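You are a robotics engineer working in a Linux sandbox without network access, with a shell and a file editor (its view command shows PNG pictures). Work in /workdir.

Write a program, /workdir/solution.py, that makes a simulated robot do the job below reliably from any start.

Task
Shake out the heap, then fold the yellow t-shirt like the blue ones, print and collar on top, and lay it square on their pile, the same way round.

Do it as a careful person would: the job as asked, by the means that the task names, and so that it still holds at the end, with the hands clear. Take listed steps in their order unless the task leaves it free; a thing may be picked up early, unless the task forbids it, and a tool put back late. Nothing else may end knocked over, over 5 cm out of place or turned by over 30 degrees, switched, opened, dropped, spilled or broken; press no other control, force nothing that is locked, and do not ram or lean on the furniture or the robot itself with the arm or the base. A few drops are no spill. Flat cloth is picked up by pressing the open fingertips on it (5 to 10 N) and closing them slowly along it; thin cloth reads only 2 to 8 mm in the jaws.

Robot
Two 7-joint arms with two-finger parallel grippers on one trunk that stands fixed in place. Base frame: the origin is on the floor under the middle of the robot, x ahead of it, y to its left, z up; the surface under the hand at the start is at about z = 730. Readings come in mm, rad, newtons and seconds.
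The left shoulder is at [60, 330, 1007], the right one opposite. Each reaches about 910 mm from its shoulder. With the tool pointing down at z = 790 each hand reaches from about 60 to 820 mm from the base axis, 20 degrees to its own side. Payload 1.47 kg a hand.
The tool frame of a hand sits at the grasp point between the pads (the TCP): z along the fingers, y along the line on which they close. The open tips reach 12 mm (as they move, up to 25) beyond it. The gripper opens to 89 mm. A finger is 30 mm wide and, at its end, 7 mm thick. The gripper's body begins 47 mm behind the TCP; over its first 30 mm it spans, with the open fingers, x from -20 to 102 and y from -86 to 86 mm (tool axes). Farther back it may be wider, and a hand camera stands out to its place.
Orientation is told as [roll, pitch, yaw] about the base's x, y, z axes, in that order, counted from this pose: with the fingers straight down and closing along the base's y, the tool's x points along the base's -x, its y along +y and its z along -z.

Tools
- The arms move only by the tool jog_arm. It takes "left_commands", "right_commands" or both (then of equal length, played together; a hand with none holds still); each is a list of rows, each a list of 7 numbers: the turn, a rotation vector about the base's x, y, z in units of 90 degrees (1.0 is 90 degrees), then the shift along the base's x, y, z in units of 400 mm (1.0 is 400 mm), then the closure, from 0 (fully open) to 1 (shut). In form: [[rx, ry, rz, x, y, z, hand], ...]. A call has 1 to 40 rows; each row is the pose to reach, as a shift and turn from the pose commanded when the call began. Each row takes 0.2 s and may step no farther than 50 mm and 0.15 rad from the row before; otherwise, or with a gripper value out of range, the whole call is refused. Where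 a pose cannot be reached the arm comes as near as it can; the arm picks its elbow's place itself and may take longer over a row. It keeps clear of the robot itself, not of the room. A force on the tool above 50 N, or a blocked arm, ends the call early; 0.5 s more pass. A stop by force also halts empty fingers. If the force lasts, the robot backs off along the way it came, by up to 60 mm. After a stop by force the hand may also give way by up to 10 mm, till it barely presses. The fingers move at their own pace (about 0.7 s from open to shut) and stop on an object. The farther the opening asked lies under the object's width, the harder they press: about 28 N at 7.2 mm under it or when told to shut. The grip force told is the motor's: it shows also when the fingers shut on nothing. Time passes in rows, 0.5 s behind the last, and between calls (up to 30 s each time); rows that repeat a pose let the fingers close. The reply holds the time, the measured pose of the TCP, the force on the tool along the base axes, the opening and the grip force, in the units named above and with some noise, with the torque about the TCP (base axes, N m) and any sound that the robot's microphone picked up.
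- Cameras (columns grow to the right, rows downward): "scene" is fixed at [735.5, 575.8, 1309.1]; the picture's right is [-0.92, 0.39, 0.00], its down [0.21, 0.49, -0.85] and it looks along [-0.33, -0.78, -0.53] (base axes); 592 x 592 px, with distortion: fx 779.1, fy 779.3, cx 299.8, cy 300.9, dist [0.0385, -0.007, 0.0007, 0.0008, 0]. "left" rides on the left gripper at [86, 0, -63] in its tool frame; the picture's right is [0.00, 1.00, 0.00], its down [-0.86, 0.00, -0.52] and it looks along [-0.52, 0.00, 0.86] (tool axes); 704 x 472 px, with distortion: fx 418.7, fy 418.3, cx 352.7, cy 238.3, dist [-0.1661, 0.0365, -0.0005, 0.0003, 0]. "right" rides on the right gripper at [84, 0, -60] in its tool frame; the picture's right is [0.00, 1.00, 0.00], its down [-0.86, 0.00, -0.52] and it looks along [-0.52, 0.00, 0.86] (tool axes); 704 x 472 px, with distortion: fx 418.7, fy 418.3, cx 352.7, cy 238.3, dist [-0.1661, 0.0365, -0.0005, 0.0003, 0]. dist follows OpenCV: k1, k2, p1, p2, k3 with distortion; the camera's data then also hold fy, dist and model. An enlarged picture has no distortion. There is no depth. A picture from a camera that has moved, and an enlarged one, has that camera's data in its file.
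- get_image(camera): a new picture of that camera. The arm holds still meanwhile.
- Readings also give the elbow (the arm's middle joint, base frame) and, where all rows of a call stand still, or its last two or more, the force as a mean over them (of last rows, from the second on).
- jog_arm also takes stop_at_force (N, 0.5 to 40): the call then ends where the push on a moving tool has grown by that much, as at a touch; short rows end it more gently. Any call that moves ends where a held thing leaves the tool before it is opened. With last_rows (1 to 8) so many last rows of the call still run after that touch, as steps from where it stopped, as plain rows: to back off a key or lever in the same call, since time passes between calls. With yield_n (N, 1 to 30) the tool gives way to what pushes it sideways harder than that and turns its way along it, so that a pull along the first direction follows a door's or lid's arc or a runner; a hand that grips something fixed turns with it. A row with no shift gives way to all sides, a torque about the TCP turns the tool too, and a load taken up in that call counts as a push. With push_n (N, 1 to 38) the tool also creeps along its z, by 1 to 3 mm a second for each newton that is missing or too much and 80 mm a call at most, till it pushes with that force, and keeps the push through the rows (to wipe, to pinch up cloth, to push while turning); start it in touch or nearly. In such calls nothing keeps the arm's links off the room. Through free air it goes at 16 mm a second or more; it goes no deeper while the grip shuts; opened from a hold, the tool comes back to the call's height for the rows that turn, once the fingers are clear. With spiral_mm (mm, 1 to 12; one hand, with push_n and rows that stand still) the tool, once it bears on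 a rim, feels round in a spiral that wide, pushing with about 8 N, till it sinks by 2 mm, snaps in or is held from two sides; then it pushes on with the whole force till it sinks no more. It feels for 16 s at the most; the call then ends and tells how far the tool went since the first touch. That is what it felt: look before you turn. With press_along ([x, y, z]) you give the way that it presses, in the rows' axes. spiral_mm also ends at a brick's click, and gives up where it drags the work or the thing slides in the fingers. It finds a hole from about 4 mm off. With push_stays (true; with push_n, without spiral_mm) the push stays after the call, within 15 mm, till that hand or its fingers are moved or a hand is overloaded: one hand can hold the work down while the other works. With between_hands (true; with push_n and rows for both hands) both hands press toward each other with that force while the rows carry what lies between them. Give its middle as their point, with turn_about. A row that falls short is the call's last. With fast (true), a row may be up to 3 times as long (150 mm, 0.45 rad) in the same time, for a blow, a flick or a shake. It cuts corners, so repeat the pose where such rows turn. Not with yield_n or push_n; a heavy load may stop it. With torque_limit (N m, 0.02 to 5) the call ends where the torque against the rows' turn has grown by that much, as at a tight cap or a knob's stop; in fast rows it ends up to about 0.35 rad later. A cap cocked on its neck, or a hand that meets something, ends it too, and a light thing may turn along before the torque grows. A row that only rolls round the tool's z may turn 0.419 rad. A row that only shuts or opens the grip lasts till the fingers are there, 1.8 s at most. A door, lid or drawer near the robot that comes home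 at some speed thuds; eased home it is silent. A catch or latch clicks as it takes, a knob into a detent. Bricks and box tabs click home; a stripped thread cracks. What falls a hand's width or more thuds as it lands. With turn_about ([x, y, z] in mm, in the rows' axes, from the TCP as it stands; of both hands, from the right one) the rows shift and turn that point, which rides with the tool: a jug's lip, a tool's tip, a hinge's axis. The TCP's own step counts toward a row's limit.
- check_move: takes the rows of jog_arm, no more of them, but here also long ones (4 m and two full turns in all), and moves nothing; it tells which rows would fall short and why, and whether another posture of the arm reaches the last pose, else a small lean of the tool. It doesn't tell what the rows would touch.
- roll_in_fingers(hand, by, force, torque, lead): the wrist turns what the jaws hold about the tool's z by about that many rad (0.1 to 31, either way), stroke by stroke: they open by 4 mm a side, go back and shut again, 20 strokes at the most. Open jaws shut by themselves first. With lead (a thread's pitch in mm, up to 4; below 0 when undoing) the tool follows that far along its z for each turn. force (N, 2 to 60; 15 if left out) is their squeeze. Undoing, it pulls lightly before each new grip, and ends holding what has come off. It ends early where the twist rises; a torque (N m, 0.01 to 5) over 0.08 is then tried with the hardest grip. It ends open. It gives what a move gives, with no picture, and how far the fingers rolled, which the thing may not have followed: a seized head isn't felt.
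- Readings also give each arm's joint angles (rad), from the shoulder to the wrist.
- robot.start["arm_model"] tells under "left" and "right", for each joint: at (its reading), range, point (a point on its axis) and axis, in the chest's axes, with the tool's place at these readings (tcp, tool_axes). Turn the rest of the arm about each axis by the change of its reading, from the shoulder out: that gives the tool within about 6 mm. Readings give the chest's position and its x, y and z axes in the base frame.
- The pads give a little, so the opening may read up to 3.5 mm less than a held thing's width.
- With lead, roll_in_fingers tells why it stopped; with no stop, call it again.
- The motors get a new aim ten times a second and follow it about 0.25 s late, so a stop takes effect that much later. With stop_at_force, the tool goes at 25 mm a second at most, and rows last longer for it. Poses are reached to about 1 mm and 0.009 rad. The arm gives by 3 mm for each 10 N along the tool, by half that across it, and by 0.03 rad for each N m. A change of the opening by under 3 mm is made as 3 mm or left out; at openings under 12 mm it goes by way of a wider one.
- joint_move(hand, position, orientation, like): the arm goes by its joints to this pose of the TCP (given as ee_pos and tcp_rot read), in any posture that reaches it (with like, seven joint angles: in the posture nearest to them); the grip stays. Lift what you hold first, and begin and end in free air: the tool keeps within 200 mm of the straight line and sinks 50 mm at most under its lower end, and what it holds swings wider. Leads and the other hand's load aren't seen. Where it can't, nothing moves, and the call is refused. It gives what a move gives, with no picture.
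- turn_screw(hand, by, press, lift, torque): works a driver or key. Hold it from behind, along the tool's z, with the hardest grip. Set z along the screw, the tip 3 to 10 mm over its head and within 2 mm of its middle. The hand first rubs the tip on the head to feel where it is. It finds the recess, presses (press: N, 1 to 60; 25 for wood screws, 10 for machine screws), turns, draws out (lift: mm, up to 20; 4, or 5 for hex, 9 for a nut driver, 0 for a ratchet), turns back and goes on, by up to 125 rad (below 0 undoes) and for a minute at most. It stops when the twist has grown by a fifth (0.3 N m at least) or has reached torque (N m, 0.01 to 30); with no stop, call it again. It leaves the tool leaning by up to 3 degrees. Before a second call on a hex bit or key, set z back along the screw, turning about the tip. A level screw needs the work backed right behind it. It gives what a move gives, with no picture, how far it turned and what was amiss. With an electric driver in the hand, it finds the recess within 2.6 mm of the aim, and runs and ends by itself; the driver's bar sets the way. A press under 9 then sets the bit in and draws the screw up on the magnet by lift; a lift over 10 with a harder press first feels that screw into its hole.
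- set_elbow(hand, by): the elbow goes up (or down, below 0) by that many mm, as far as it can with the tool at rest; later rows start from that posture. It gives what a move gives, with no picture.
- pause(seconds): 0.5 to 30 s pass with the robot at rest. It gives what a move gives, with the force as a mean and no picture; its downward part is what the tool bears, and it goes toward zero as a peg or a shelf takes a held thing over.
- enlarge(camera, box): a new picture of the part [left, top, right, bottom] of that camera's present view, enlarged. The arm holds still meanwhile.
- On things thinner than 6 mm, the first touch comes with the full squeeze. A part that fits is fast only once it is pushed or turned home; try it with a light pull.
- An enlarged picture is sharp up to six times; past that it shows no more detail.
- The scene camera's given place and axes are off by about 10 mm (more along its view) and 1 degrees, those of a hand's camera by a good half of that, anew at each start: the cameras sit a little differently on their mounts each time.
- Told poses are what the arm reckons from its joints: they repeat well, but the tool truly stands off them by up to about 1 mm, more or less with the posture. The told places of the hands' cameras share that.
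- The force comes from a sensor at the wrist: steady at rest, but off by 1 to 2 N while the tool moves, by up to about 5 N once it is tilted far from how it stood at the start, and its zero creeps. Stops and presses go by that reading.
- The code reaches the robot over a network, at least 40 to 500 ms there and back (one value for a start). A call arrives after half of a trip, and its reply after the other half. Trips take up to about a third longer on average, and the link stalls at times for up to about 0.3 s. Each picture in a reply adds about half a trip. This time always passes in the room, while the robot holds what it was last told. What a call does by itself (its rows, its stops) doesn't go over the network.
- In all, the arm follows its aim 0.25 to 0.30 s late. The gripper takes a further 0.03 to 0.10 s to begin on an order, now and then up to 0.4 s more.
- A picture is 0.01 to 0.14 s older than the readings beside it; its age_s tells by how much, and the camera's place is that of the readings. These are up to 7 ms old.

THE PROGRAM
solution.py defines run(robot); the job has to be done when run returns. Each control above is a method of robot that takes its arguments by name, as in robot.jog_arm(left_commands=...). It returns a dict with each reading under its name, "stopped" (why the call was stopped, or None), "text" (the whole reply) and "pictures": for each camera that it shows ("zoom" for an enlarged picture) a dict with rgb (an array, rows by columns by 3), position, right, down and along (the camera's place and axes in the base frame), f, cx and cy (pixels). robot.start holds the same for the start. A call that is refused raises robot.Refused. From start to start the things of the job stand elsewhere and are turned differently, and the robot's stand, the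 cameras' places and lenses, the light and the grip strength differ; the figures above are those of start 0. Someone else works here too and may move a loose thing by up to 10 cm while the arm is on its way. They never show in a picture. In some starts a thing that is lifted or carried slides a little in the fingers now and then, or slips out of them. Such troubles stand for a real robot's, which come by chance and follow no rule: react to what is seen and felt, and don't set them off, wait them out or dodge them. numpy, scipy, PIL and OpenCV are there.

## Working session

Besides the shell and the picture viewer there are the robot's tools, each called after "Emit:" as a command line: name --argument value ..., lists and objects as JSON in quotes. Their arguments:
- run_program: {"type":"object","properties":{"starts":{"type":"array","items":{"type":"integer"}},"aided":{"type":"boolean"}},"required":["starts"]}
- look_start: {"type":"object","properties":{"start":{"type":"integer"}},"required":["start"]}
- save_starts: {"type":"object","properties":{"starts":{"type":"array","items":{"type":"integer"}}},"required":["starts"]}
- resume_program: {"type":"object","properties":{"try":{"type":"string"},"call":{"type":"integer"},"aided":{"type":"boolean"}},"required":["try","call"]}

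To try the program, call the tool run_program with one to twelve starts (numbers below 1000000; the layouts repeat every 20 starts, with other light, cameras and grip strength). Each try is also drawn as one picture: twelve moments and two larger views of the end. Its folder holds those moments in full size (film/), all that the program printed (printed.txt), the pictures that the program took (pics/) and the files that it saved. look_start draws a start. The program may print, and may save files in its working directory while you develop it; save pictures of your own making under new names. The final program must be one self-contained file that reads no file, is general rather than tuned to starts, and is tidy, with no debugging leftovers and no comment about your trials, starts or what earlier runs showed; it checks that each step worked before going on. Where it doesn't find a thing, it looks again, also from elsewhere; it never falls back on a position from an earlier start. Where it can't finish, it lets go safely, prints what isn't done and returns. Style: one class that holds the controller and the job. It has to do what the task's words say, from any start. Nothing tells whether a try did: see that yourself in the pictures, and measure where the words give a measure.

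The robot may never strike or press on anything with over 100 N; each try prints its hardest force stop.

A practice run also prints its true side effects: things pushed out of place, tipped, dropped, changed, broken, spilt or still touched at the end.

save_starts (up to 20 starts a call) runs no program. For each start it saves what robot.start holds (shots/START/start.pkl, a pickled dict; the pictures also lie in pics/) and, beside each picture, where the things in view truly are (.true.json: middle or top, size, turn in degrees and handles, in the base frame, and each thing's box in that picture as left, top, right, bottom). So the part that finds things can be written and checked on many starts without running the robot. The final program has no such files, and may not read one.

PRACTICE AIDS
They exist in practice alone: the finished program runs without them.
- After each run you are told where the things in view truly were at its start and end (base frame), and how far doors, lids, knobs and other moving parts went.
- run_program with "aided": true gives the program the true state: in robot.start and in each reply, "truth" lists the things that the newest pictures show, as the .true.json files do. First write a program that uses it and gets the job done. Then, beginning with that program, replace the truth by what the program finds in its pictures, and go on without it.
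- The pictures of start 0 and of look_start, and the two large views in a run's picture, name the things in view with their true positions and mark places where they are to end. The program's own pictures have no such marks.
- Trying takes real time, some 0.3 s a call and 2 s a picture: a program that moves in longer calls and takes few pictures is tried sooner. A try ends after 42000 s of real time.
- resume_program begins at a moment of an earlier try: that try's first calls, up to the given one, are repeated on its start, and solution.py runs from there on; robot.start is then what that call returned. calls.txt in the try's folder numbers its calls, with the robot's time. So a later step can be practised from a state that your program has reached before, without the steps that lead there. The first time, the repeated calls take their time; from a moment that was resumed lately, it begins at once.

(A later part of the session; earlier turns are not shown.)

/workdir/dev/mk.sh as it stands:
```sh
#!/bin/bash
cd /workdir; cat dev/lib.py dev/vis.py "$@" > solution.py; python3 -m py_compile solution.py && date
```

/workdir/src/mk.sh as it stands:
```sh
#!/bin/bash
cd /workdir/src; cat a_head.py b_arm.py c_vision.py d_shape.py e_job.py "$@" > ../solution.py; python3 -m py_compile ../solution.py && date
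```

View /workdir/v/a.png

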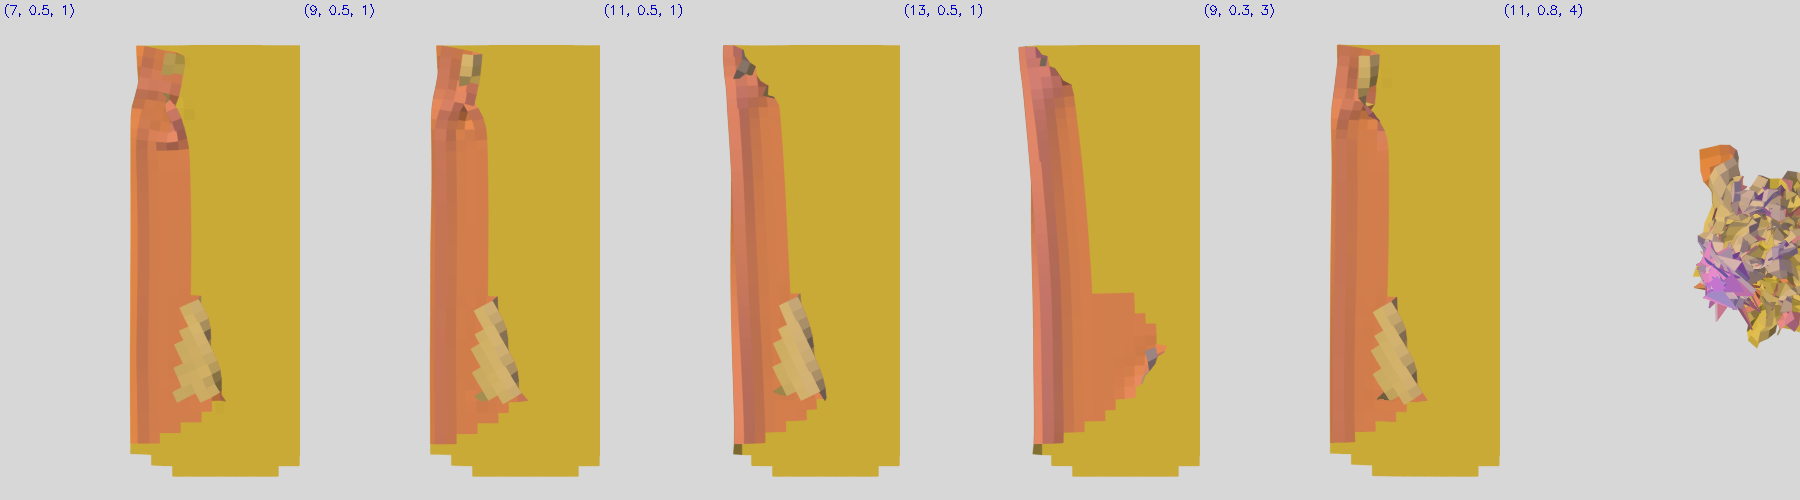

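```bash
cd /workdir && ls && wc -l src/* && cat mk.sh && cat src/a_head.py src/b_arm.py
```

```text
__pycache__
dev
pics
runs
shots
solution.py
src
start0
v
   62 src/a_head.py
  143 src/b_arm.py
  235 src/c_vision.py
   76 src/d_shape.py
  433 src/e_job.py
  123 src/f_exp.py
    2 src/mk.sh
   36 src/x_board.py
   40 src/x_dry.py
   64 src/x_trial.py
   31 src/y_dbg.py
    6 src/y_keys.py
   38 src/z_run.py
 1289 totalcat: mk.sh: No such file or directory
```

```bash
cd /workdir && cat src/e_job.py
```

```text
# ---------------------------------------------------------------- the job

class ShirtFolder:
    """The steps of the job. A step that didn't work raises RuntimeError."""

    TABLE = 730.
    PARK = {'left': pose_at([400, 380], 1050, 70), 'right': pose_at([450, -250], 1100)}
    WORK_VIEWS = [view_from(480, -170, 1450), view_from(600, -400, 1450), view_from(500, -700, 1350)]
    NEAR, FAR, MIDDLE = 345., 718., -100.   # the lines along which the shirt is laid out
    HANG = 420.                             # the line over which it hangs
    MOST_SPREADS = 14

    def __init__(self, robot):
        self.robot = robot
        self.state = robot.start
        self.opening = dict.fromkeys(SIDE, FULL_OPENING)
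        self.mount = np.zeros(6)
        self.wood = None
        self.last_held = []
        self.pile_height = self.TABLE+50

    @staticmethod
    def require(condition, trouble):
        if not condition:
            raise RuntimeError(trouble)

    # ------------------------------------------------------------ moving

    def pose(self, hand):
        turn = Rotation.from_euler('xyz', self.state[hand+'_tcp_rot'])
        way = turn.apply([0, 0, -1])
        lean = np.degrees(np.arccos(min(-way[2], 1)))*unit(way[:2])
        tip = self.state[hand+'_ee_pos']+TIP*way
        heading = (turn_of([0, 0, 0, 0, *lean]).inv()*turn).as_rotvec(degrees=True)[2]
        outward = bearing(tip-SHOULDER[hand])
        return np.r_[tip, outward+wrap(heading-outward), lean]

    def holds(self, hand):
        return self.opening[hand] == 0 and self.state[hand+'_gripper_width'] > 1

    def attempt(self, paths, step=45, **options):
        """Take the hands together through their waypoints: poses, with or without an opening.

        Step is the length of a row, for all waypoints or for each. True if nothing stopped the move.
        """
        count = len(next(iter(paths.values())))
        steps = np.broadcast_to(step, count)
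        rows = {hand: [opened(self.pose(hand), self.opening[hand])] for hand in paths}
        for k in range(count):
            legs = {hand: (rows[hand][-1], within_reach(hand, np.r_[path[k], rows[hand][-1][6]][:7]))
                    for hand, path in paths.items()}
            parts = 1
            for start, end in legs.values():
                tilt, spin = np.radians(distance(start[4:6], end[4:6])), np.radians(end[3]-start[3])
                parts = max(parts, (distance(start[:3], end[:3])+TIP*tilt)/steps[k],
                            np.hypot(tilt, spin)/(0.0027*max(steps[k], 45)))
            for hand, (start, end) in legs.items():
                rows[hand] += [opened(row, end[6]) for row in np.linspace(start, end, int(np.ceil(parts))+1)[1:]]
        if steps.max() > 46:
            options['fast'] = True
        return all(self.send({hand: rows[hand][first:first+40] for hand in rows}, options)
                   for first in range(1, len(rows[hand]), 40))

    def send(self, rows, options):
        commands = {}
        for hand, poses in rows.items():
            now = self.pose(hand)
            commands[hand+'_commands'] = [
                [*(turn_of(pose)*turn_of(now).inv()).as_rotvec(degrees=True)/90,
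                 *(tcp_of(pose)-tcp_of(now))/400, 1-pose[6]/FULL_OPENING] for pose in poses]
        self.state = self.robot.jog_arm(**commands, **options)
        for hand, poses in rows.items():
            width = self.state[hand+'_gripper_width']
            if not self.state['stopped']:
                self.opening[hand] = poses[-1][6]
            elif width > 20 or self.opening[hand]:
                self.opening[hand] = min(width, FULL_OPENING)
        return not self.state['stopped'] and all(
            distance(self.pose(hand)[:3], poses[-1][:3]) < 20 for hand, poses in rows.items())

    def move(self, paths, step=45, **options):
        self.require(self.attempt(paths, step, **options), 'a move was stopped')

    def carry(self, paths, step=45):
        self.move(paths, step)
        self.require(all(map(self.holds, paths)), 'the cloth slipped from the fingers')

    def unwind(self, hand):
        """Park a hand with its joints in the middle of their ranges."""
        pose = self.PARK[hand]
        self.state = self.robot.joint_move(
            hand=hand, position=list(tcp_of(pose)), orientation=list(turn_of(pose).as_euler('xyz')),
            like=[0.1, -0.3, 0, 2.0, 0, 1.3, np.radians(pose[3])])

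    def retire(self, right):
        """Park the left hand and take the right one, open, to a pose."""
        paths = {}
        for hand, goal in (('left', self.PARK['left']), ('right', right)):
            raised = self.pose(hand)
            raised[2] = max(raised[2], self.TABLE+170)
            aside = shifted(raised, [0, SIDE[hand]*max(150-SIDE[hand]*raised[1], 0)])
            paths[hand] = [raised, aside, opened(goal, FULL_OPENING), goal, goal]
        stopped = not self.attempt(paths, 140)
        twisted = [hand for hand in SIDE if stopped or np.abs(self.state[hand+'_joint angles'])[[0, 2]].max() > 1.5]
        for hand in sorted(twisted, key=lambda hand: self.pose(hand)[0]):
            self.unwind(hand)
        if twisted:
            self.move({hand: path[2:] for hand, path in paths.items()}, 100)

    def pinch(self, poses, opening=32):
        """Press the open fingertips on the cloth and shut them."""
        self.move({hand: [opened(shifted(pose, rise=140), opening)]+2*[shifted(pose, rise=45)]
                   for hand, pose in poses.items()}, 120)
        self.carry({hand: [shifted(pose, rise=8), pose, pose, opened(pose, opening/2), opened(pose, 0), shifted(pose, rise=8)]
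                    for hand, pose in poses.items()}, 20)

    def let_go(self, poses, opening=32):
        self.move({hand: [opened(pose, opening), shifted(pose, rise=40), shifted(pose, rise=80)] for hand, pose in poses.items()})

    def put_down(self):
        """Lay down whatever the hands still hold, and let go."""
        for hand in filter(self.holds, SIDE):
            pose = self.pose(hand)
            if pose[2] > self.TABLE+250:
                pose[:2] = self.NEAR+40, np.clip(pose[1], -440, 50)
            pose[2] = min(pose[2], self.TABLE+(15 if pose[1] > -450 else 90))
            self.attempt({hand: [pose, pose]}, 80)
        self.attempt({hand: [opened(self.pose(hand), 45), shifted(self.pose(hand), rise=50)] for hand in SIDE})
        self.last_held = []

    # ------------------------------------------------------------ looking

    def picture(self, box=None):
        if box is None:
            return remount(self.robot.get_image(camera='right')['pictures']['right'], self.mount)
        return remount(self.robot.enlarge(camera='right', box=box)['pictures']['zoom'], self.mount)

    def get_ready(self):
        """Free the wrists, and learn how the right hand's camera sits."""
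        for hand in SIDE:
            self.unwind(hand)
        pictures = []
        for view in ((500, -620, 1150), (500, -700, 1230, -75), (500, -430, 1400), (520, -170, 1230, 65)):
            self.move({'right': 2*[view_from(*view)]}, 100)
            pictures.append(self.picture())
        self.mount = mounting_error(pictures, self.TABLE)

    def look(self, colour, height, views):
        """The cloth of that colour, seen closely from the first of the views that shows it."""
        for view in views:
            self.retire(view)
            picture = self.picture()
            top = overhead(picture, height)
            self.wood = table_colour(top)
            cloth = find_cloth(top, self.wood, colour)
            if cloth:
                spots = project(picture, at_height(cloth.edge, height))
                last = np.tile(picture['rgb'].shape[1::-1], 2)-1
                picture = self.picture(np.clip(np.r_[spots.min(0)-20, spots.max(0)+20], 0, last).astype(int).tolist())
                cloth = find_cloth(overhead(picture, height), self.wood, colour)
            if cloth:
                cloth.picture = picture
                return cloth
        raise RuntimeError(f'no {colour} cloth is in sight')

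    def look_at_work(self, thickness=5):
        return self.look('yellow', self.TABLE+thickness, self.WORK_VIEWS)

    def front_faces_away(self, middle):
        """Whether the fixed camera sees the print on the far side of the shirt that hangs at that point."""
        picture = self.robot.get_image(camera='scene')['pictures']['scene']
        masks = colour_masks(picture['rgb'], table_colour(overhead(picture, self.TABLE)))
        among_yellow = cv2.morphologyEx(masks.yellow.astype(np.uint8), cv2.MORPH_CLOSE, np.ones((61, 61), np.uint8))
        spots = np.argwhere((masks.pink | masks.teal) & (among_yellow > 0))[:, ::-1]
        return (distance(spots, project(picture, middle)) < 120).sum() > 40

    def find_pile(self, near):
        """The pile's rectangle, with u pointing to the collar, from straight above."""
        views = [view_from(*near[:2], 1350), view_from(500, -450, 1400), view_from(600, -800, 1300)]
        middle = self.look('blue', self.pile_height, views).points.mean(0)
        cloth = self.look('blue', self.pile_height-4, [view_from(*middle-[20, 0], 1200)])
        self.require(len(cloth.pink) > 50, "the pile's print is not in sight")
        pile = max((read_box(cloth, heading) for heading in (0, 90)), key=lambda box: box.size[0])
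        pile.frame[2] = wrap(pile.frame[2]+180*(to_local(pile.frame, cloth.printed.mean(0))[0] > 0))
        along = to_local(pile.frame, cloth.edge)[:, 0]
        pile.frame, pile.size[0], pile.cloth = moved_along(pile.frame, (along.min()+along.max())/2), np.ptp(along), cloth
        return pile

    def measure_pile(self):
        """Find the pile, and its height from two views of its print."""
        above = self.find_pile([500, -700]).cloth
        aside = self.look('blue', self.pile_height-4, [view_from(*above.points.mean(0)+[-40, 160], 1200)])
        self.require(len(aside.pink) > 50, "the pile's print is not in sight")
        sights = []
        for cloth in (above, aside):
            ray = at_height(cloth.pink.mean(0), self.pile_height-4)-cloth.picture['position']
            sights += [cloth.picture, ray[None]@camera_axes(cloth.picture).T]
        self.pile_height += crossing_height(*sights, self.pile_height-4)[0][0]
        return self.find_pile(above.points.mean(0))

    # ------------------------------------------------------------ shaking out

    def on_table(self, tip):
        return tip[0] > 285 and tip[1] < 118

    def drag_in(self, cloth):
        """Lift the cloth by one tip and draw it out along the middle of the table."""
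        tips = [corner.tip for corner in sorted(find_corners(cloth), key=lambda corner: corner.fill)]
        for tip in tips+[cloth.edge[distance(cloth.edge, [500, -200]).argmin()]]:
            poses, costs = pinch_options('right', *hold_at(cloth, tip, 24), self.TABLE)
            if self.on_table(tip) and len(poses):
                self.pinch({'right': poses[costs.argmin()]}, 44)
                high, end = pose_at([560, -20], self.TABLE+570, 20, 50), pose_at([420, -400], self.TABLE+12, -70)
                self.carry({'right': [high, high, end, end]}, 100)
                self.last_held = []
                return self.let_go({'right': end})
        raise RuntimeError('the shirt is out of reach')

    def hang_up(self, poses, middle, opening):
        """Pinch, and lift the cloth clear with the hands side by side. Gives their headings and their span."""
        self.pinch(poses, opening)
        line = poses['left'][:2]-poses['right'][:2]
        span, turn = np.linalg.norm(line), wrap(90-bearing(line))
        headings = {hand: poses[hand][3]+turn for hand in SIDE}
        frame = np.array([self.HANG, middle, 0])
        halfway = abreast(headings, (frame+np.r_[poses['right'][:2]+line/2, -turn])/2, self.TABLE+280, span)
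        for hand in SIDE:
            halfway[hand][4:] = poses[hand][4:]/2
        self.carry(in_turn(halfway, abreast(headings, frame, self.TABLE+490, span, 25)), 100)
        return headings, span

    def fling(self, headings, middle, span, swing, steps, end):
        """Swing the hanging cloth through stages of (x, height, lean), and leave the held edge at the end."""
        stages = [abreast(headings, np.array([x, middle, 0]), self.TABLE+height, span, lean) for x, height, lean in swing]
        poses = abreast(headings, np.array([end, middle, 0]), self.TABLE+10, span-6)
        self.carry(in_turn(*stages, poses, poses), [*steps, 65, 65])
        self.let_go(poses)
        self.last_held = [pose[:2] for pose in poses.values()]

    def shake(self, poses):
        """Lift the cloth by two tips, pull it taut, shake it and fling it out."""
        middle = -195
        headings, span = self.hang_up(poses, middle, 42)
        wide = abreast(headings, np.array([self.HANG, middle, 0]), self.TABLE+490, min(span+200, 520), 25)
        self.attempt(in_turn(wide), 10, stop_at_force=3.5)
        self.require(all(map(self.holds, SIDE)), 'the cloth slipped from the fingers')
        span = self.pose('left')[1]-self.pose('right')[1]-12
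        swing = [(480+60*way, 500+35*way, 25) for way in (1, 1, -1, -1, 1, 1, -1)]
        swing += [(400, 490, 25), (770, 520, 55), (720, 310, 40), (560, 100, 15)]
        self.fling(headings, middle, span, swing, len(swing)*[149], self.NEAR)

    def lay_by_hem(self, poses):
        """Lift the shirt by its hem and lay it face down: with the hem far, or else ready for a change of hands."""
        headings, span = self.hang_up(poses, self.MIDDLE, 32)
        span = np.clip(span+25, 280, 302)
        hanging = abreast(headings, np.array([self.HANG, self.MIDDLE, 0]), self.TABLE+490, span, 25)
        self.carry(in_turn(hanging, hanging))
        if self.front_faces_away([self.HANG, self.MIDDLE, self.TABLE+220]):
            swing = 3*[(740, 500, 50)]+[(420, 500, 20), (440, 310, 15), (560, 100, 5)]
            return self.fling(headings, self.MIDDLE, span, swing, 3*[60]+3*[149], self.FAR)
        stages = []
        for y, height, turn in ((-250, 470, -45), (-330, 400, -75), (-150, 170, -85), (25, 10, -90), (25, 10, -90)):
            kept = {hand: max(headings[hand]+turn, -110)-turn for hand in SIDE}
            stages.append(abreast(kept, np.array([520, y, turn]), self.TABLE+height, span-6))
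            stages[-1]['right'][5] += 18*(y > -200)
        self.carry(in_turn(*stages), 80)
        self.let_go(stages[-1])
        self.last_held = []

    def open_further(self, cloth, shirt, hem_again):
        """Make the move that promises most toward a flat shirt. True if it was made by the hem."""
        choices = spreading_holds(cloth, self.last_held)
        if shirt and shirt.hem_good and (shirt.flat or not hem_again):
            choices.insert(0, (*shirt.hem, True))
        elif shirt and cloth.area > 100000:
            choices.insert(0, (*shirt.sleeves, False))
        for a, b, whole_hem in choices[:5]:
            body_beyond = (cloth.points.mean(0)-b)@toward(bearing(a-b)-90) > 0
            if body_beyond != (len(cloth.printed) > 60):
                a, b = b, a
            holds = [hold_at(cloth, tip, 16 if whole_hem else 24) for tip in (a, b)]
            poses = self.on_table(a) and self.on_table(b) and pinch_pair(*holds, self.TABLE, favour=200*whole_hem)
            if poses:
                (self.lay_by_hem if whole_hem else self.shake)(poses)
                return whole_hem
        self.drag_in(cloth)
        return False

    def ready_to_fold(self, shirt):
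        return (shirt and shirt.flat and not shirt.face_up and abs(wrap(shirt.frame[2])) < 15
                and distance(shirt.frame[:2], [self.FAR-420, self.MIDDLE]) < 60)

    def lay_flat(self):
        """Shake the shirt out till it lies flat and face down, with its hem far. Gives the cloth and the shirt."""
        by_hem = 0
        for _ in range(self.MOST_SPREADS):
            cloth = self.look_at_work()
            shirt = read_shirt(cloth)
            if self.ready_to_fold(shirt):
                shirt.frame[2] = wrap(shirt.frame[2])
                return cloth, shirt
            try:
                by_hem = by_hem+1 if self.open_further(cloth, shirt, by_hem > 2) else 0
            except RuntimeError:
                self.put_down()
        raise RuntimeError("the shirt doesn't come to lie flat")

    # ------------------------------------------------------------ folding

    def fold_over(self, poses, crease, allowance, landing, opening=32):
        """Pinch, and carry the pinched points over a line, given as a frame whose u axis points across it."""
        self.pinch(poses, opening)
        paths = {}
        for hand, pose in poses.items():
            reach = -to_local(crease, pose[:2])[0]
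            end = shifted(pose, (2*reach-allowance)*toward(crease[2]), landing)
            paths[hand] = [shifted(pose, reach*toward(crease[2]), 0.8*reach), end, end]
        self.carry(paths, 40)
        self.let_go({hand: path[-1] for hand, path in paths.items()}, opening)

    SIDE_ALLOWANCE = 46
    TAPER = 2.
    HALF_ALLOWANCE = 50
    GRIP = (40, 10, 110)
    RELEASE = (10, 14, 0)

    def fold_side(self, cloth, frame, side, width):
        """Fold one side in, with its sleeve; toward the hem a little farther."""
        crease = np.r_[to_table(frame, [130, side*width/2]), frame[2]-side*(90+self.TAPER)]
        sleeve, out = hold_at(cloth, farthest(cloth, frame, [-0.25, side], (0, 230)))
        sleeve -= toward(out)*max(side*to_local(frame, sleeve)[1]-205, sleeve[1]-108, 0)
        corner = hold_at(cloth, farthest(cloth, frame, [1, side], (280, 480)))
        poses = pinch_pair((sleeve, out), corner, self.TABLE, crease)
        self.require(poses, "the shirt's side is out of reach")
        self.fold_over(poses, crease, self.SIDE_ALLOWANCE, 13)
        return self.look_at_work(8)

    def fold_in_half(self, cloth, heading, length):
        """Fold the hem's half of the strip onto the collar's."""
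        strip = read_box(cloth, heading)
        local = to_local(strip.frame, cloth.edge)
        _, hem = extents(local, 0, np.linspace(-60, 60, 7))
        along = np.median(hem)-18
        low, high = np.median(extents(local, 1, along+np.array([-15, -5, 5])), axis=1)
        self.require(np.isfinite([along, low, high]).all(), "the strip's end is ragged")
        poses = {}
        for hand, side in SIDE.items():
            place = to_table(strip.frame, [along, (low+high)/2+side*max((high-low)/2-13, 62)])
            options = level_poses(place, self.TABLE+1, strip.frame[2])
            options[:, 4:] -= 7*side*toward(strip.frame[2]+90)
            poses[hand] = least_leaning(hand, options)
        crease = np.r_[to_table(strip.frame, [local[:, 0].min()+length-4, 0]), strip.frame[2]+180]
        self.fold_over(poses, crease, self.HALF_ALLOWANCE, 24, 38)
        return self.look_at_work(16)

    # ------------------------------------------------------------ stacking

    def slide_board(self, start, goal, width):
        """Slide the board under the pile from one frame to another, with two fingertips on its edge."""
        side = np.sign(start[1]-goal[1])
        ways = [distance(start[:2], goal[:2])*toward(frame[2]-90*side) for frame in (start, goal)]
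        course = CubicHermiteSpline([0, 1], [start[:2], goal[:2]], ways)
        path = []
        for part, gap in [(0, 60)]+[(part, 34) for part in np.linspace(0, 1, 9)]:
            behind = bearing(course(part, 1))+180*side
            path.append(least_leaning('right', level_poses(course(part)+(width/2+gap)*toward(behind), self.TABLE-3, behind)))
        self.move({'right': [opened(shifted(path[0], rise=170), 70)]+2*[shifted(path[0], rise=70)]}, 100)
        self.move({'right': [shifted(path[0], rise=3)]}, 20, stop_at_force=8)
        away = shifted(path[-1], 20*toward(goal[2]+90*side), 5)
        self.move({'right': [*path, path[-1], away, shifted(away, rise=90)]}, [10, 10]+10*[20]+[45])

    def fetch_pile(self, home, packet):
        """Bring the pile, on its board, beside the packet, where both hands reach it."""
        beside = to_table(packet.frame, [[u, -packet.size[1]/2] for u in (-110, 110)])[:, 1].min()
        turn = np.clip(-home.frame[2]/2, 0, 12)
        goal = np.array([450, beside-home.size[1]/2-45-1.7*turn, turn])
        pile = home
        for _ in range(3):
            self.slide_board(pile.frame, goal, pile.size[1])
            pile = self.find_pile(goal)
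            if pile.frame[1] > goal[1]-50:
                return pile
        raise RuntimeError("the pile's board doesn't slide")

    def lay_on_pile(self, cloth, packet, pile):
        """Lift the packet by its fold, so that it turns over, and draw it onto the pile from the collar's end."""
        opening, inset, span = self.GRIP
        _, fold = extents(to_local(packet.frame, cloth.edge), 0, np.array([span, -span])/2)
        headings = {hand: 90*side for hand, side in SIDE.items()}
        grip = moved_along(packet.frame, fold.mean()-inset)
        self.pinch(abreast(headings, grip, self.TABLE+3, span, 0, 12), opening)

        def over_pile(along, height, lean):
            return abreast(headings, moved_along(pile.frame, along), self.pile_height+height, span, lean, 12)

        length = pile.size[0]
        clear = abreast(headings, grip, self.pile_height+length+25, span, 15, 12)
        self.carry(in_turn(abreast(headings, moved_along(grip, -50), self.TABLE+130, span, 0, 12), clear), 40)
        self.carry(in_turn(*3*[over_pile(length/2+15, length+25, 35)]), 40)
        back, height, sweep = self.RELEASE
        end = over_pile(back-length/2, height, 0)
        self.carry(in_turn(over_pile(length/2+10, length-30, 35), end, end), 30)
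        if sweep:
            swept = over_pile(back-length/2-sweep, height+4, 0)
            self.move({hand: [opened(end[hand], 30), swept[hand]] for hand in SIDE}, 20)
            end = swept
        self.let_go(end, 30)

    def work(self):
        self.get_ready()
        pile = self.measure_pile()
        cloth, shirt = self.lay_flat()
        self.fold_and_stack(cloth, shirt, pile)

    def fold_and_stack(self, cloth, shirt, pile):
        for side in (1, -1):
            cloth = self.fold_side(cloth, shirt.frame, side, pile.size[1]+4)
        cloth = self.fold_in_half(cloth, shirt.frame[2], pile.size[0])
        self.stack(cloth, shirt.frame[2], pile.frame)

    def stack(self, cloth, heading, near):
        packet = read_box(cloth, heading)
        home = self.find_pile(near)
        pile = self.fetch_pile(home, packet)
        self.lay_on_pile(cloth, packet, pile)
        self.judge(pile.frame)
        self.slide_board(pile.frame, home.frame, pile.size[1])
        self.judge(home.frame)

    def judge(self, frame):
        cloth = self.look('yellow', self.pile_height+12, [view_from(*frame[:2]-[20, 0], 1250)])
        return cloth
```

```bash
cd /workdir/src && cat mk.sh && cat a_head.py b_arm.py
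```

```text
#!/bin/bash
cd /workdir/src; cat a_head.py b_arm.py c_vision.py d_shape.py e_job.py "$@" > ../solution.py; python3 -m py_compile ../solution.py && date
"""Shakes out a heaped t-shirt, folds it and lays it on the pile of folded ones.

Lengths are in mm and angles in degrees, in the base frame.
A hand's pose is [x, y, z, heading, lean x, lean y]: the place of the shut fingertips, the way
that the hand's camera stands out, and the way that the fingers lean from straight down.
A place on the shirt is [u, v]: u runs from the top of the collar to the hem, v across.
"""
from itertools import combinations
from types import SimpleNamespace

import cv2
import numpy as np
from scipy import ndimage
from scipy.interpolate import CubicHermiteSpline
from scipy.optimize import least_squares
from scipy.spatial.transform import Rotation

SIDE = {'left': 1, 'right': -1}
SHOULDER = {hand: np.array([60., 330*side, 1007]) for hand, side in SIDE.items()}
TIP = 24.           # from the TCP to the shut fingertips
WRIST = 271.        # from the fingertips to the wrist's centre
FULL_OPENING = 89.

MAP_CORNER = np.array([1000., 250.])    # far left corner of the overhead map
MAP_SHAPE = (640, 1120)
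PIXEL = 1.25

HALF_SHIRT = [(8, 0), (6, 30), (0, 48), (15, 60), (45, 134), (105, 247), (185, 199), (181, 158), (437, 158)]
SHIRT = np.array(HALF_SHIRT+[(u, -v) for u, v in HALF_SHIRT[:0:-1]], float)
SHIRT_LENGTH, HALF_WIDTH = HALF_SHIRT[-1]


# ---------------------------------------------------------------- plane geometry

def unit(vector):
    return np.asarray(vector, float)/max(np.linalg.norm(vector), 1e-9)


def bearing(vector):
    return np.degrees(np.arctan2(vector[1], vector[0]))


def toward(angle):
    return np.array([np.cos(np.radians(angle)), np.sin(np.radians(angle))])


def wrap(angle):
    return (angle+180) % 360-180


def distance(a, b):
    return np.linalg.norm(np.subtract(a, b), axis=-1)


def to_local(frame, points):
    """Points of the table as seen in a frame [x, y, bearing of its u axis]."""
    return (points-frame[:2])@np.array([toward(frame[2]), toward(frame[2]+90)]).T


def to_table(frame, points):
    return frame[:2]+np.asarray(points, float)@np.array([toward(frame[2]), toward(frame[2]+90)])


# ---------------------------------------------------------------- poses and reach

def pose_at(place, height, heading=0., lean=0.):
    """A pose whose fingers lean toward the heading, so that the camera is on top."""
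    return np.r_[place[:2], height, heading, lean*toward(heading)]


def shifted(pose, shift=(0, 0), rise=0.):
    return pose+np.r_[shift, rise, np.zeros(len(pose)-3)]


def opened(pose, opening):
    return np.r_[pose[:6], opening]


def turn_of(pose):
    tilt = Rotation.from_rotvec([pose[5], -pose[4], 0], degrees=True)
    return tilt*Rotation.from_euler('z', 180+pose[3], degrees=True)


def finger_way(poses):
    lean = np.radians(poses[..., 4:6])
    size = np.linalg.norm(lean, axis=-1, keepdims=True)
    return np.concatenate([lean*np.sinc(size/np.pi), -np.cos(size)], -1)


def tcp_of(pose):
    return pose[:3]-TIP*finger_way(pose)


def view_from(x, y, z, heading=0.):
    """The pose in which a hand's camera looks straight down from that point."""
    pose = pose_at([0, 0], 0, heading, 31)
    pose[:3] = np.array([x, y, z])-turn_of(pose).apply([-85, 0, 61+TIP])
    return pose


def reachable(hand, poses):
    way = finger_way(poses)
    arm = poses[..., :3]-WRIST*way-SHOULDER[hand]
    along = (arm*way).sum(-1)
    return np.hypot(np.linalg.norm(arm-along[..., None]*way, axis=-1)-76, along) < 618


def within_reach(hand, pose):
    """The pose, leaning away from the shoulder as far as is needed to reach it."""
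    arm = pose[:3]-SHOULDER[hand]
    full = unit(arm[:2])*(np.degrees(np.arctan2(np.linalg.norm(arm[:2]), -arm[2]))-20)
    trials = np.tile(pose, (26, 1))
    trials[:, 4:6] += np.linspace(0, 1, 26)[:, None]*(full-pose[4:6])
    good = reachable(hand, trials)
    return trials[good.argmax() if good.any() else -1]


def level_poses(place, height, heading):
    """Poses, ever more leaning, in which both fingertips stand on a level surface at a place."""
    return np.array([pose_at(place+7*toward(heading)*(lean > 0), height+15*np.sin(np.radians(lean)), heading, lean)
                     for lean in range(0, 49, 6)])


def least_leaning(hand, poses):
    good = reachable(hand, poses)
    return poses[good.argmax() if good.any() else len(poses)//2]


def pinch_options(hand, place, out, height, turn=0.):
    """The poses that can pinch at a place, and their costs.

    The fingers best close square to the direction out. The wrist keeps room for a later turn.
    """
    outward = bearing(place-SHOULDER[hand][:2])
    poses, costs = [], []
    for askew in range(-180, 180, 15):
        heading = outward+wrap(out+askew-outward)
        if abs(heading-outward) <= 135 and abs(heading+turn+20*SIDE[hand]) <= 125:
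            for pose in level_poses(place, height, heading):
                poses.append(pose)
                costs.append(min(abs(askew), 180-abs(askew))+np.hypot(*pose[4:])+0.05*abs(heading-outward))
    poses = np.reshape(poses, (-1, 6))
    good = reachable(hand, poses)
    return poses[good], np.array(costs)[good]


def hands_clear(left, right):
    """For all pairs of poses, whether the grippers, their cameras and the arms stay apart."""
    bulk, arms = [], []
    for hand, poses in (('left', left), ('right', right)):
        way = finger_way(poses)
        out = at_height(toward(poses[:, 3]).T, 0)
        out -= way*(out*way).sum(1)[:, None]
        body = poses[:, :3]-85*way
        bulk.append(np.stack([body, body-90*way, body+85*out/np.linalg.norm(out, axis=1)[:, None]], 1))
        wrist = (poses[:, :3]-WRIST*way)[:, None, :2]
        arms.append(wrist+np.linspace(0, 0.7, 6)[:, None]*(SHOULDER[hand][:2]-wrist))
    radii = np.array([72, 55, 35])
    apart = distance(bulk[0][:, None, :, None], bulk[1][None, :, None]) > radii[:, None]+radii
    return apart.all((2, 3)) & (distance(arms[0][:, None, :, None], arms[1][None, :, None]) > 140).all((2, 3))


def mirrored(poses, crease):
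    """The poses shifted to the other side of a line, given as a frame whose u axis points across it."""
    across = -2*to_local(crease, poses[..., :2])[..., :1]*toward(crease[2])
    return np.concatenate([poses[..., :2]+across, poses[..., 2:]], -1)


def pinch_pair(first, second, height, crease=None, favour=0.):
    """The best poses for pinching two (place, out) holds, one with each hand, or None.

    The hands will afterwards cross the crease, or with none be turned to stand side by side.
    Favour is the cost of not taking the first hold with the left hand.
    """
    best, least = None, np.inf
    for left, right, extra in ((first, second, 0), (second, first, favour)):
        turn = wrap(90-bearing(left[0]-right[0]))
        if abs(turn) > 115:
            continue
        (lefts, left_costs), (rights, right_costs) = (
            pinch_options(hand, *hold, height, turn*(crease is None)) for hand, hold in (('left', left), ('right', right)))
        if len(lefts) and len(rights):
            clear = hands_clear(lefts, rights)
            if crease is not None:
                clear &= hands_clear(mirrored(lefts, crease), mirrored(rights, crease))
            costs = np.where(clear, left_costs[:, None]+right_costs+0.2*abs(turn)+extra, np.inf)
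            i, j = np.unravel_index(costs.argmin(), costs.shape)
            if costs[i, j] < least:
                best, least = {'left': lefts[i], 'right': rights[j]}, costs[i, j]
    return best


def abreast(headings, frame, height, span, lean=0., inward=0.):
    """Poses for two hands that stand on either side of a frame, leaning along it and toward each other."""
    return {hand: np.r_[to_table(frame, [0, side*span/2]), height, frame[2]+headings[hand],
                        lean*toward(frame[2])-side*inward*toward(frame[2]+90)] for hand, side in SIDE.items()}


def in_turn(*stages):
    """Each hand's waypoints, from stages that give a pose for every hand."""
    return {hand: [stage[hand] for stage in stages] for hand in stages[0]}


def moved_along(frame, length):
    return np.r_[to_table(frame, [length, 0]), frame[2]]
```

```bash
cd /workdir/src && cat c_vision.py d_shape.py
```

```text
# ---------------------------------------------------------------- cameras

def camera_axes(picture):
    return np.array([picture['right'], picture['down'], picture['along']], float)


def remount(picture, error):
    """The picture with its camera shifted and turned by a mounting error (camera axes)."""
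    axes = camera_axes(picture)
    right, down, along = Rotation.from_rotvec(error[3:]).as_matrix().T@axes
    return {**picture, 'position': picture['position']+error[:3]@axes, 'right': right, 'down': down, 'along': along}


def project(picture, points):
    local = (np.asarray(points, float)-picture['position'])@camera_axes(picture).T
    depth = np.maximum(local[..., 2], 1e-3)
    x, y = local[..., 0]/depth, local[..., 1]/depth
    k1, k2, p1, p2, k3 = picture.get('dist', [0]*5)
    r2 = np.minimum(x*x+y*y, 4)
    gain = 1+r2*(k1+r2*(k2+r2*k3))
    column = picture['f']*(x*gain+2*p1*x*y+p2*(r2+2*x*x))+picture['cx']
    row = picture.get('fy', picture['f'])*(y*gain+p1*(r2+2*y*y)+2*p2*x*y)+picture['cy']
    return np.where((r2 < 4)[..., None], np.stack([column, row], -1), -1e4)


def on_plane(picture, rays, height):
    """Where rays, given in the camera's axes, meet a level plane."""
    ways = rays@camera_axes(picture)
    return picture['position'][:2]+ways[:, :2]*(height-picture['position'][2])/ways[:, 2:]


def map_to_table(cells):
    """From [row, column] of the overhead map to [x, y]."""
    return MAP_CORNER-np.asarray(cells, float)*PIXEL


def at_height(points, height):
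    return np.concatenate([points, np.full(np.shape(points)[:-1]+(1,), height)], -1)


def overhead(picture, height):
    """The picture redrawn as a map of a level plane."""
    grid = map_to_table(np.moveaxis(np.indices(np.array(MAP_SHAPE)//8+1)*8, 0, -1))
    coarse = project(picture, at_height(grid, height)).astype(np.float32)
    rows, columns = np.indices(MAP_SHAPE, np.float32)/8
    source = cv2.remap(coarse, columns, rows, cv2.INTER_LINEAR)
    return cv2.remap(picture['rgb'], source, None, cv2.INTER_CUBIC)


def sample(image, points):
    """The values of an overhead map at points of the table."""
    cells = np.moveaxis((MAP_CORNER-points)/PIXEL, -1, 0)
    return ndimage.map_coordinates(image, cells, order=1, mode='nearest')


def matching_rays(pictures, table):
    """For each pair of pictures, the rays to the spots that both show."""
    sift = cv2.SIFT_create(contrastThreshold=0.015, edgeThreshold=8)
    found = []
    for picture in pictures:
        top = overhead(picture, table+30)
        lit = (cv2.blur(top.max(2), (5, 5)) > 45).astype(np.uint8)
        lit[map_to_table(np.arange(MAP_SHAPE[0])[:, None])[:, 0] < 300] = 0
        spots, looks = sift.detectAndCompute(cv2.cvtColor(top, cv2.COLOR_RGB2GRAY), lit)
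        places = map_to_table(np.reshape([spot.pt[::-1] for spot in spots], (-1, 2)))
        found.append((places, (at_height(places, table+30)-picture['position'])@camera_axes(picture).T, looks))
    pairs = []
    for i, j in combinations(range(len(pictures)), 2):
        (places_i, rays_i, looks_i), (places_j, rays_j, looks_j) = found[i], found[j]
        if min(len(places_i), len(places_j)) < 4:
            continue
        near = (distance(places_i[:, None], places_j[None]) < 70).astype(np.uint8)
        hits = np.array([(m[0].queryIdx, m[0].trainIdx)
                         for m in cv2.BFMatcher().knnMatch(looks_i, looks_j, 2, mask=near)
                         if len(m) == 2 and m[0].distance < min(0.65*m[1].distance, 220)])
        if len(hits) > 3:
            pairs.append((i, j, rays_i[hits[:, 0]], rays_j[hits[:, 1]]))
    return pairs


def mounting_error(pictures, table):
    """How a hand's camera sits off its told place, from overlapping pictures of the table."""
    pairs = matching_rays(pictures, table)
    if not pairs:
        return np.zeros(6)
    spread = np.array([5, 5, 5, .01, .01, .01])

    def misses(guess):
        cameras = [remount(picture, guess*spread) for picture in pictures]
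        gaps = [0.7*guess]
        for i, j, rays_i, rays_j in pairs:
            across = np.cross(rays_i@camera_axes(cameras[i]), rays_j@camera_axes(cameras[j]))
            gaps.append(across@(cameras[i]['position']-cameras[j]['position'])/np.linalg.norm(across, axis=1))
        return np.concatenate(gaps)

    guess = np.zeros(6)
    for scale in (6, 2, 0.8):
        guess = least_squares(misses, guess, loss='cauchy', f_scale=scale).x
    error = guess*spread
    cameras = [remount(picture, error) for picture in pictures]
    rises = []
    for i, j, rays_i, rays_j in pairs:
        rise, miss = crossing_height(cameras[i], rays_i, cameras[j], rays_j, table)
        rises += list(rise[(miss < 2) & (np.abs(rise) < 16)])
    if len(rises) > 20:
        error[2] += np.median(rises)
    return error


def crossing_height(first, first_rays, second, second_rays, level):
    """How far above a level the rays of two cameras cross, and by how much they miss each other."""
    gap, raised = (on_plane(first, first_rays, z)-on_plane(second, second_rays, z) for z in (level, level+1))
    slope = raised-gap
    rise = -(gap*slope).sum(1)/(slope*slope).sum(1)
    return rise, np.linalg.norm(gap+rise[:, None]*slope, axis=1)


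# ---------------------------------------------------------------- finding cloth

def disc(radius):
    size = 2*round(radius/PIXEL)+1
    return cv2.getStructuringElement(cv2.MORPH_ELLIPSE, (size, size))


def table_colour(top):
    return np.median(top[::4, ::4][top[::4, ::4].max(2) > 80], axis=0)


def colour_masks(image, wood):
    """The yellow, blue, pink and teal parts of a picture, judged against the table's colour."""
    smooth = cv2.GaussianBlur(image.astype(np.float32), (0, 0), 0.8)+1
    red, green, blue = np.moveaxis(smooth/(wood/wood.max()).astype(np.float32), -1, 0)
    lit = smooth.max(2) > 30
    paleness = blue/np.minimum(red, green)
    sure = lit & (paleness < 0.6) & (green > 0.75*red)
    limit = (1+np.median(paleness[sure]))/2 if sure.any() else 0
    return SimpleNamespace(
        yellow=lit & (paleness < limit) & (green > 0.7*red),
        blue=lit & (blue > 1.7*red) & (blue > 1.6*green),
        pink=lit & (green < 0.72*red) & (blue > 1.25*green),
        teal=lit & (green > 1.35*red) & (blue < 1.6*green))


def find_cloth(top, wood, colour):
    """The largest patch of cloth of that colour in an overhead map, or None."""
    masks = colour_masks(top, wood)
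    cloth = cv2.morphologyEx(getattr(masks, colour).astype(np.uint8), cv2.MORPH_OPEN, disc(1.5))
    printed = (masks.pink | masks.teal) & (cv2.dilate(cloth, np.ones((31, 31), np.uint8)) > 0)
    cloth = cv2.morphologyEx(cloth | printed, cv2.MORPH_CLOSE, disc(3))
    outlines = cv2.findContours(cloth, cv2.RETR_EXTERNAL, cv2.CHAIN_APPROX_NONE)[0]
    outline = max(outlines, key=cv2.contourArea, default=None)
    if outline is None or cv2.contourArea(outline)*PIXEL**2 < 8000:
        return None
    mask = cv2.drawContours(np.zeros_like(cloth), [outline], 0, 1, cv2.FILLED)
    edge = even_loop(map_to_table(outline[:, 0, ::-1]))
    along = np.roll(edge, -4, 0)-np.roll(edge, 4, 0)
    inward = np.c_[-along[:, 1], along[:, 0]]/np.maximum(np.linalg.norm(along, axis=1), 1e-6)[:, None]
    shade = np.log(top[..., :2].sum(2, dtype=np.float32)+10)
    return SimpleNamespace(
        top=top, mask=mask, edge=edge, inward=inward, area=mask.sum()*PIXEL**2,
        points=map_to_table(np.argwhere(mask[::2, ::2])*2),
        pink=map_to_table(np.argwhere(masks.pink & (mask > 0))),
        printed=map_to_table(np.argwhere(printed & (mask > 0))),
        lines=cv2.GaussianBlur(shade, (0, 0), 3.5/PIXEL)-cv2.GaussianBlur(shade, (0, 0), 1.2/PIXEL))


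def even_loop(points):
    """A closed outline, smoothed, running anticlockwise in steps of 2 mm."""
    if cv2.contourArea(points.astype(np.float32), True) < 0:
        points = points[::-1]
    points = ndimage.gaussian_filter1d(points, 1.5, axis=0, mode='wrap')
    points = np.r_[points, points[:1]]
    run = np.r_[0, np.cumsum(distance(points[1:], points[:-1]))]
    steps = np.arange(0, run[-1], 2)
    return np.stack([np.interp(steps, run, column) for column in points.T], -1)


def find_corners(cloth):
    """The outline's corners: their place, their way out and how much of a circle round them is cloth."""
    kernel = disc(30).astype(np.float32)
    fill = sample(cv2.filter2D(cloth.mask.astype(np.float32), -1, kernel/kernel.sum()), cloth.edge)
    corners = []
    for i in np.flatnonzero((fill == ndimage.minimum_filter1d(fill, 25, mode='wrap')) & (fill < 0.41)):
        tip = cloth.edge[i]
        out = tip-cloth.points[distance(cloth.points, tip) < 45].mean(0)
        corners.append(SimpleNamespace(index=i, tip=tip, out=bearing(out), fill=fill[i]))
    return corners


def find_stitching(cloth):
    """For each point of the outline, whether a hem's line of stitches runs just inside it."""
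    depths = np.arange(9, 19)
    darkness = sample(cloth.lines, cloth.edge[:, None]+cloth.inward[:, None]*depths[:, None])
    return ndimage.uniform_filter1d(darkness, 9, axis=0, mode='wrap').max(1) > 0.028


def find_hems(cloth, corners, stitched):
    """The straight, stitched stretches of the outline, as (length, first corner, last corner)."""
    hems = []
    for pair in combinations(corners, 2):
        for first, last in (pair, pair[::-1]):
            part = (first.index+np.arange((last.index-first.index) % len(cloth.edge))) % len(cloth.edge)
            length = distance(first.tip, last.tip)
            bow = np.abs(to_local(np.r_[first.tip, bearing(last.tip-first.tip)], cloth.edge[part])[:, 1]).max()
            if 50 < length < 345 and bow < 6+0.07*length and stitched[part[5:-5]].mean() > 0.65:
                hems.append((length, first, last))
    return sorted(hems, key=lambda hem: -hem[0])


def fit_shirt(cloth):
    """The frame in which the pattern of a flat shirt best fits the outline."""
    margin = np.array([200, 400])
    drawing = cv2.polylines(np.ones((850, 800), np.uint8), [np.int32(SHIRT+margin)[:, ::-1].copy()], True, 0)
    gaps = cv2.distanceTransform(drawing, cv2.DIST_L2, 5)
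    edge = cloth.edge[::3]

    def misses(frame):
        return ndimage.map_coordinates(gaps, (to_local(frame, edge)+margin).T, order=1, mode='nearest')

    guesses = [np.r_[cloth.points.mean(0)-205*toward(angle), angle] for angle in range(0, 360, 10)]
    fits = []
    for frame in sorted(guesses, key=lambda frame: np.minimum(misses(frame), 40).mean())[:4]:
        for scale in (15, 4):
            fit = least_squares(misses, frame, loss='cauchy', f_scale=scale, x_scale=[1, 1, .2], max_nfev=25)
            frame = fit.x
        fits.append(fit)
    return min(fits, key=lambda fit: fit.cost).x


def extents(points, axis, stations):
    """How far the points reach, both ways, along one axis at given stations of the other."""
    reach = [points[np.abs(points[:, 1-axis]-station) < 3, axis] for station in stations]
    return np.array([(part.min(), part.max()) if len(part) else (np.inf, -np.inf) for part in reach]).T


def hold_at(cloth, tip, inset=16):
    """Where to pinch a tip of the outline, and the way in which the tip points."""
    out = bearing(tip-cloth.points[distance(cloth.points, tip) < 45].mean(0))
    return tip-inset*toward(out), out


def farthest(cloth, frame, way, between=(-np.inf, np.inf)):
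    """The point of the outline that lies farthest along a way of the frame, within a range of u."""
    local = to_local(frame, cloth.edge)
    inside = (local[:, 0] > between[0]) & (local[:, 0] < between[1])
    return cloth.edge[np.where(inside, local@way, -np.inf).argmax()]


def read_shirt(cloth):
    """How nearly the cloth lies as a flat shirt does, or None where it doesn't look like one."""
    if cloth.area < 85000:
        return None
    frame = fit_shirt(cloth)
    local = to_local(frame, cloth.edge)
    across = np.array([-125, -90, -48, 0, 48, 90, 125])
    tops, _ = extents(local, 0, across)
    shoulders = np.abs(tops-np.interp(np.abs(across), *np.array(HALF_SHIRT[:6]).T[::-1]))
    if np.median(shoulders[[0, 1, 5, 6]]) > 10 or shoulders[2:5].max() > 35:
        return None
    _, hem = extents(local, 0, np.arange(-120, 121, 30))
    low, high = extents(local, 1, np.arange(220, 371, 30))
    shirt = SimpleNamespace(frame=frame, face_up=len(cloth.printed) > 60)
    shirt.sleeves = [farthest(cloth, frame, [-0.25, side], (0, 230)) for side in (1, -1)]
    shirt.hem = [farthest(cloth, frame, [1, side], (280, 480)) for side in (1, -1)]
    corners = to_local(frame, np.array(shirt.hem))
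    shirt.hem_good = hem.min() > 380 and np.ptp(hem) < 45 and corners[0, 1]-corners[1, 1] > 262
    shirt.flat = bool(shirt.hem_good and shoulders.max() < 22
                      and (high-low).min() > 275 and np.abs(np.r_[low, high]).max() < HALF_WIDTH+25
                      and np.abs(to_local(frame, np.array(shirt.sleeves))[:, 1]).min() > 160)
    return shirt


def read_box(cloth, heading):
    """The rectangle that a folded thing fills. Its frame lies in its middle, u near the heading."""
    angle = cv2.minAreaRect(cloth.edge.astype(np.float32))[2]
    frame = np.r_[cloth.points.mean(0), heading+(angle-heading+45) % 90-45]
    for _ in range(2):
        local = to_local(frame, cloth.edge)
        stations = [np.linspace(*np.percentile(to_local(frame, cloth.points)[:, axis], [12, 88]), 12) for axis in (0, 1)]
        sides, ends = extents(local, 1, stations[0]), extents(local, 0, stations[1])
        limits = np.array([np.median(ends, axis=1), np.median(sides, axis=1)])
        slope = np.median([(side[6:]-side[:6])/(stations[0][6]-stations[0][0]) for side in sides])
        frame = np.r_[to_table(frame, limits.mean(1)), frame[2]+np.degrees(np.arctan(slope))]
    size = np.ptp(limits, axis=1)
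    return SimpleNamespace(frame=frame, size=size, fill=cloth.area/size.prod(),
                           sticking_out=(np.abs(to_local(frame, cloth.edge))-size/2).max())


def spreading_holds(cloth, last_held):
    """Pairs of tips by which to spread the cloth, the most promising first, as (tip, tip, whole hem).

    Best is the hem. Next best is the tip that hung lowest the last time: it is a true corner of the shirt.
    """
    corners = find_corners(cloth)
    if len(corners) < 2:
        return []
    tips = np.array([corner.tip for corner in corners])
    merit = 0.6*distance(tips, cloth.points.mean(0))+[600*(0.4-max(corner.fill, 0.29)) for corner in corners]
    held = np.zeros(len(tips), bool)
    if len(last_held) == 2:
        held = distance(tips[:, None], last_held).min(1) < 60
        depth = np.abs(to_local(np.r_[last_held[0], bearing(last_held[1]-last_held[0])], tips)[:, 1])
        merit[(depth+0.5*merit*~held).argmax()] += 150
    hems = [{a.index, b.index} for length, a, b in find_hems(cloth, corners, find_stitching(cloth)) if length > 250]
    ranked = []
    for i, j in combinations(range(len(tips)), 2):
        whole_hem = {corners[i].index, corners[j].index} in hems[:1]
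        score = merit[i]+merit[j]+min(distance(tips[i], tips[j]), 260)+1000*whole_hem-200*(held[i] and held[j])
        ranked.append((score, tips[i], tips[j], whole_hem))
    return [entry[1:] for entry in sorted(ranked, key=lambda entry: -entry[0])]
```

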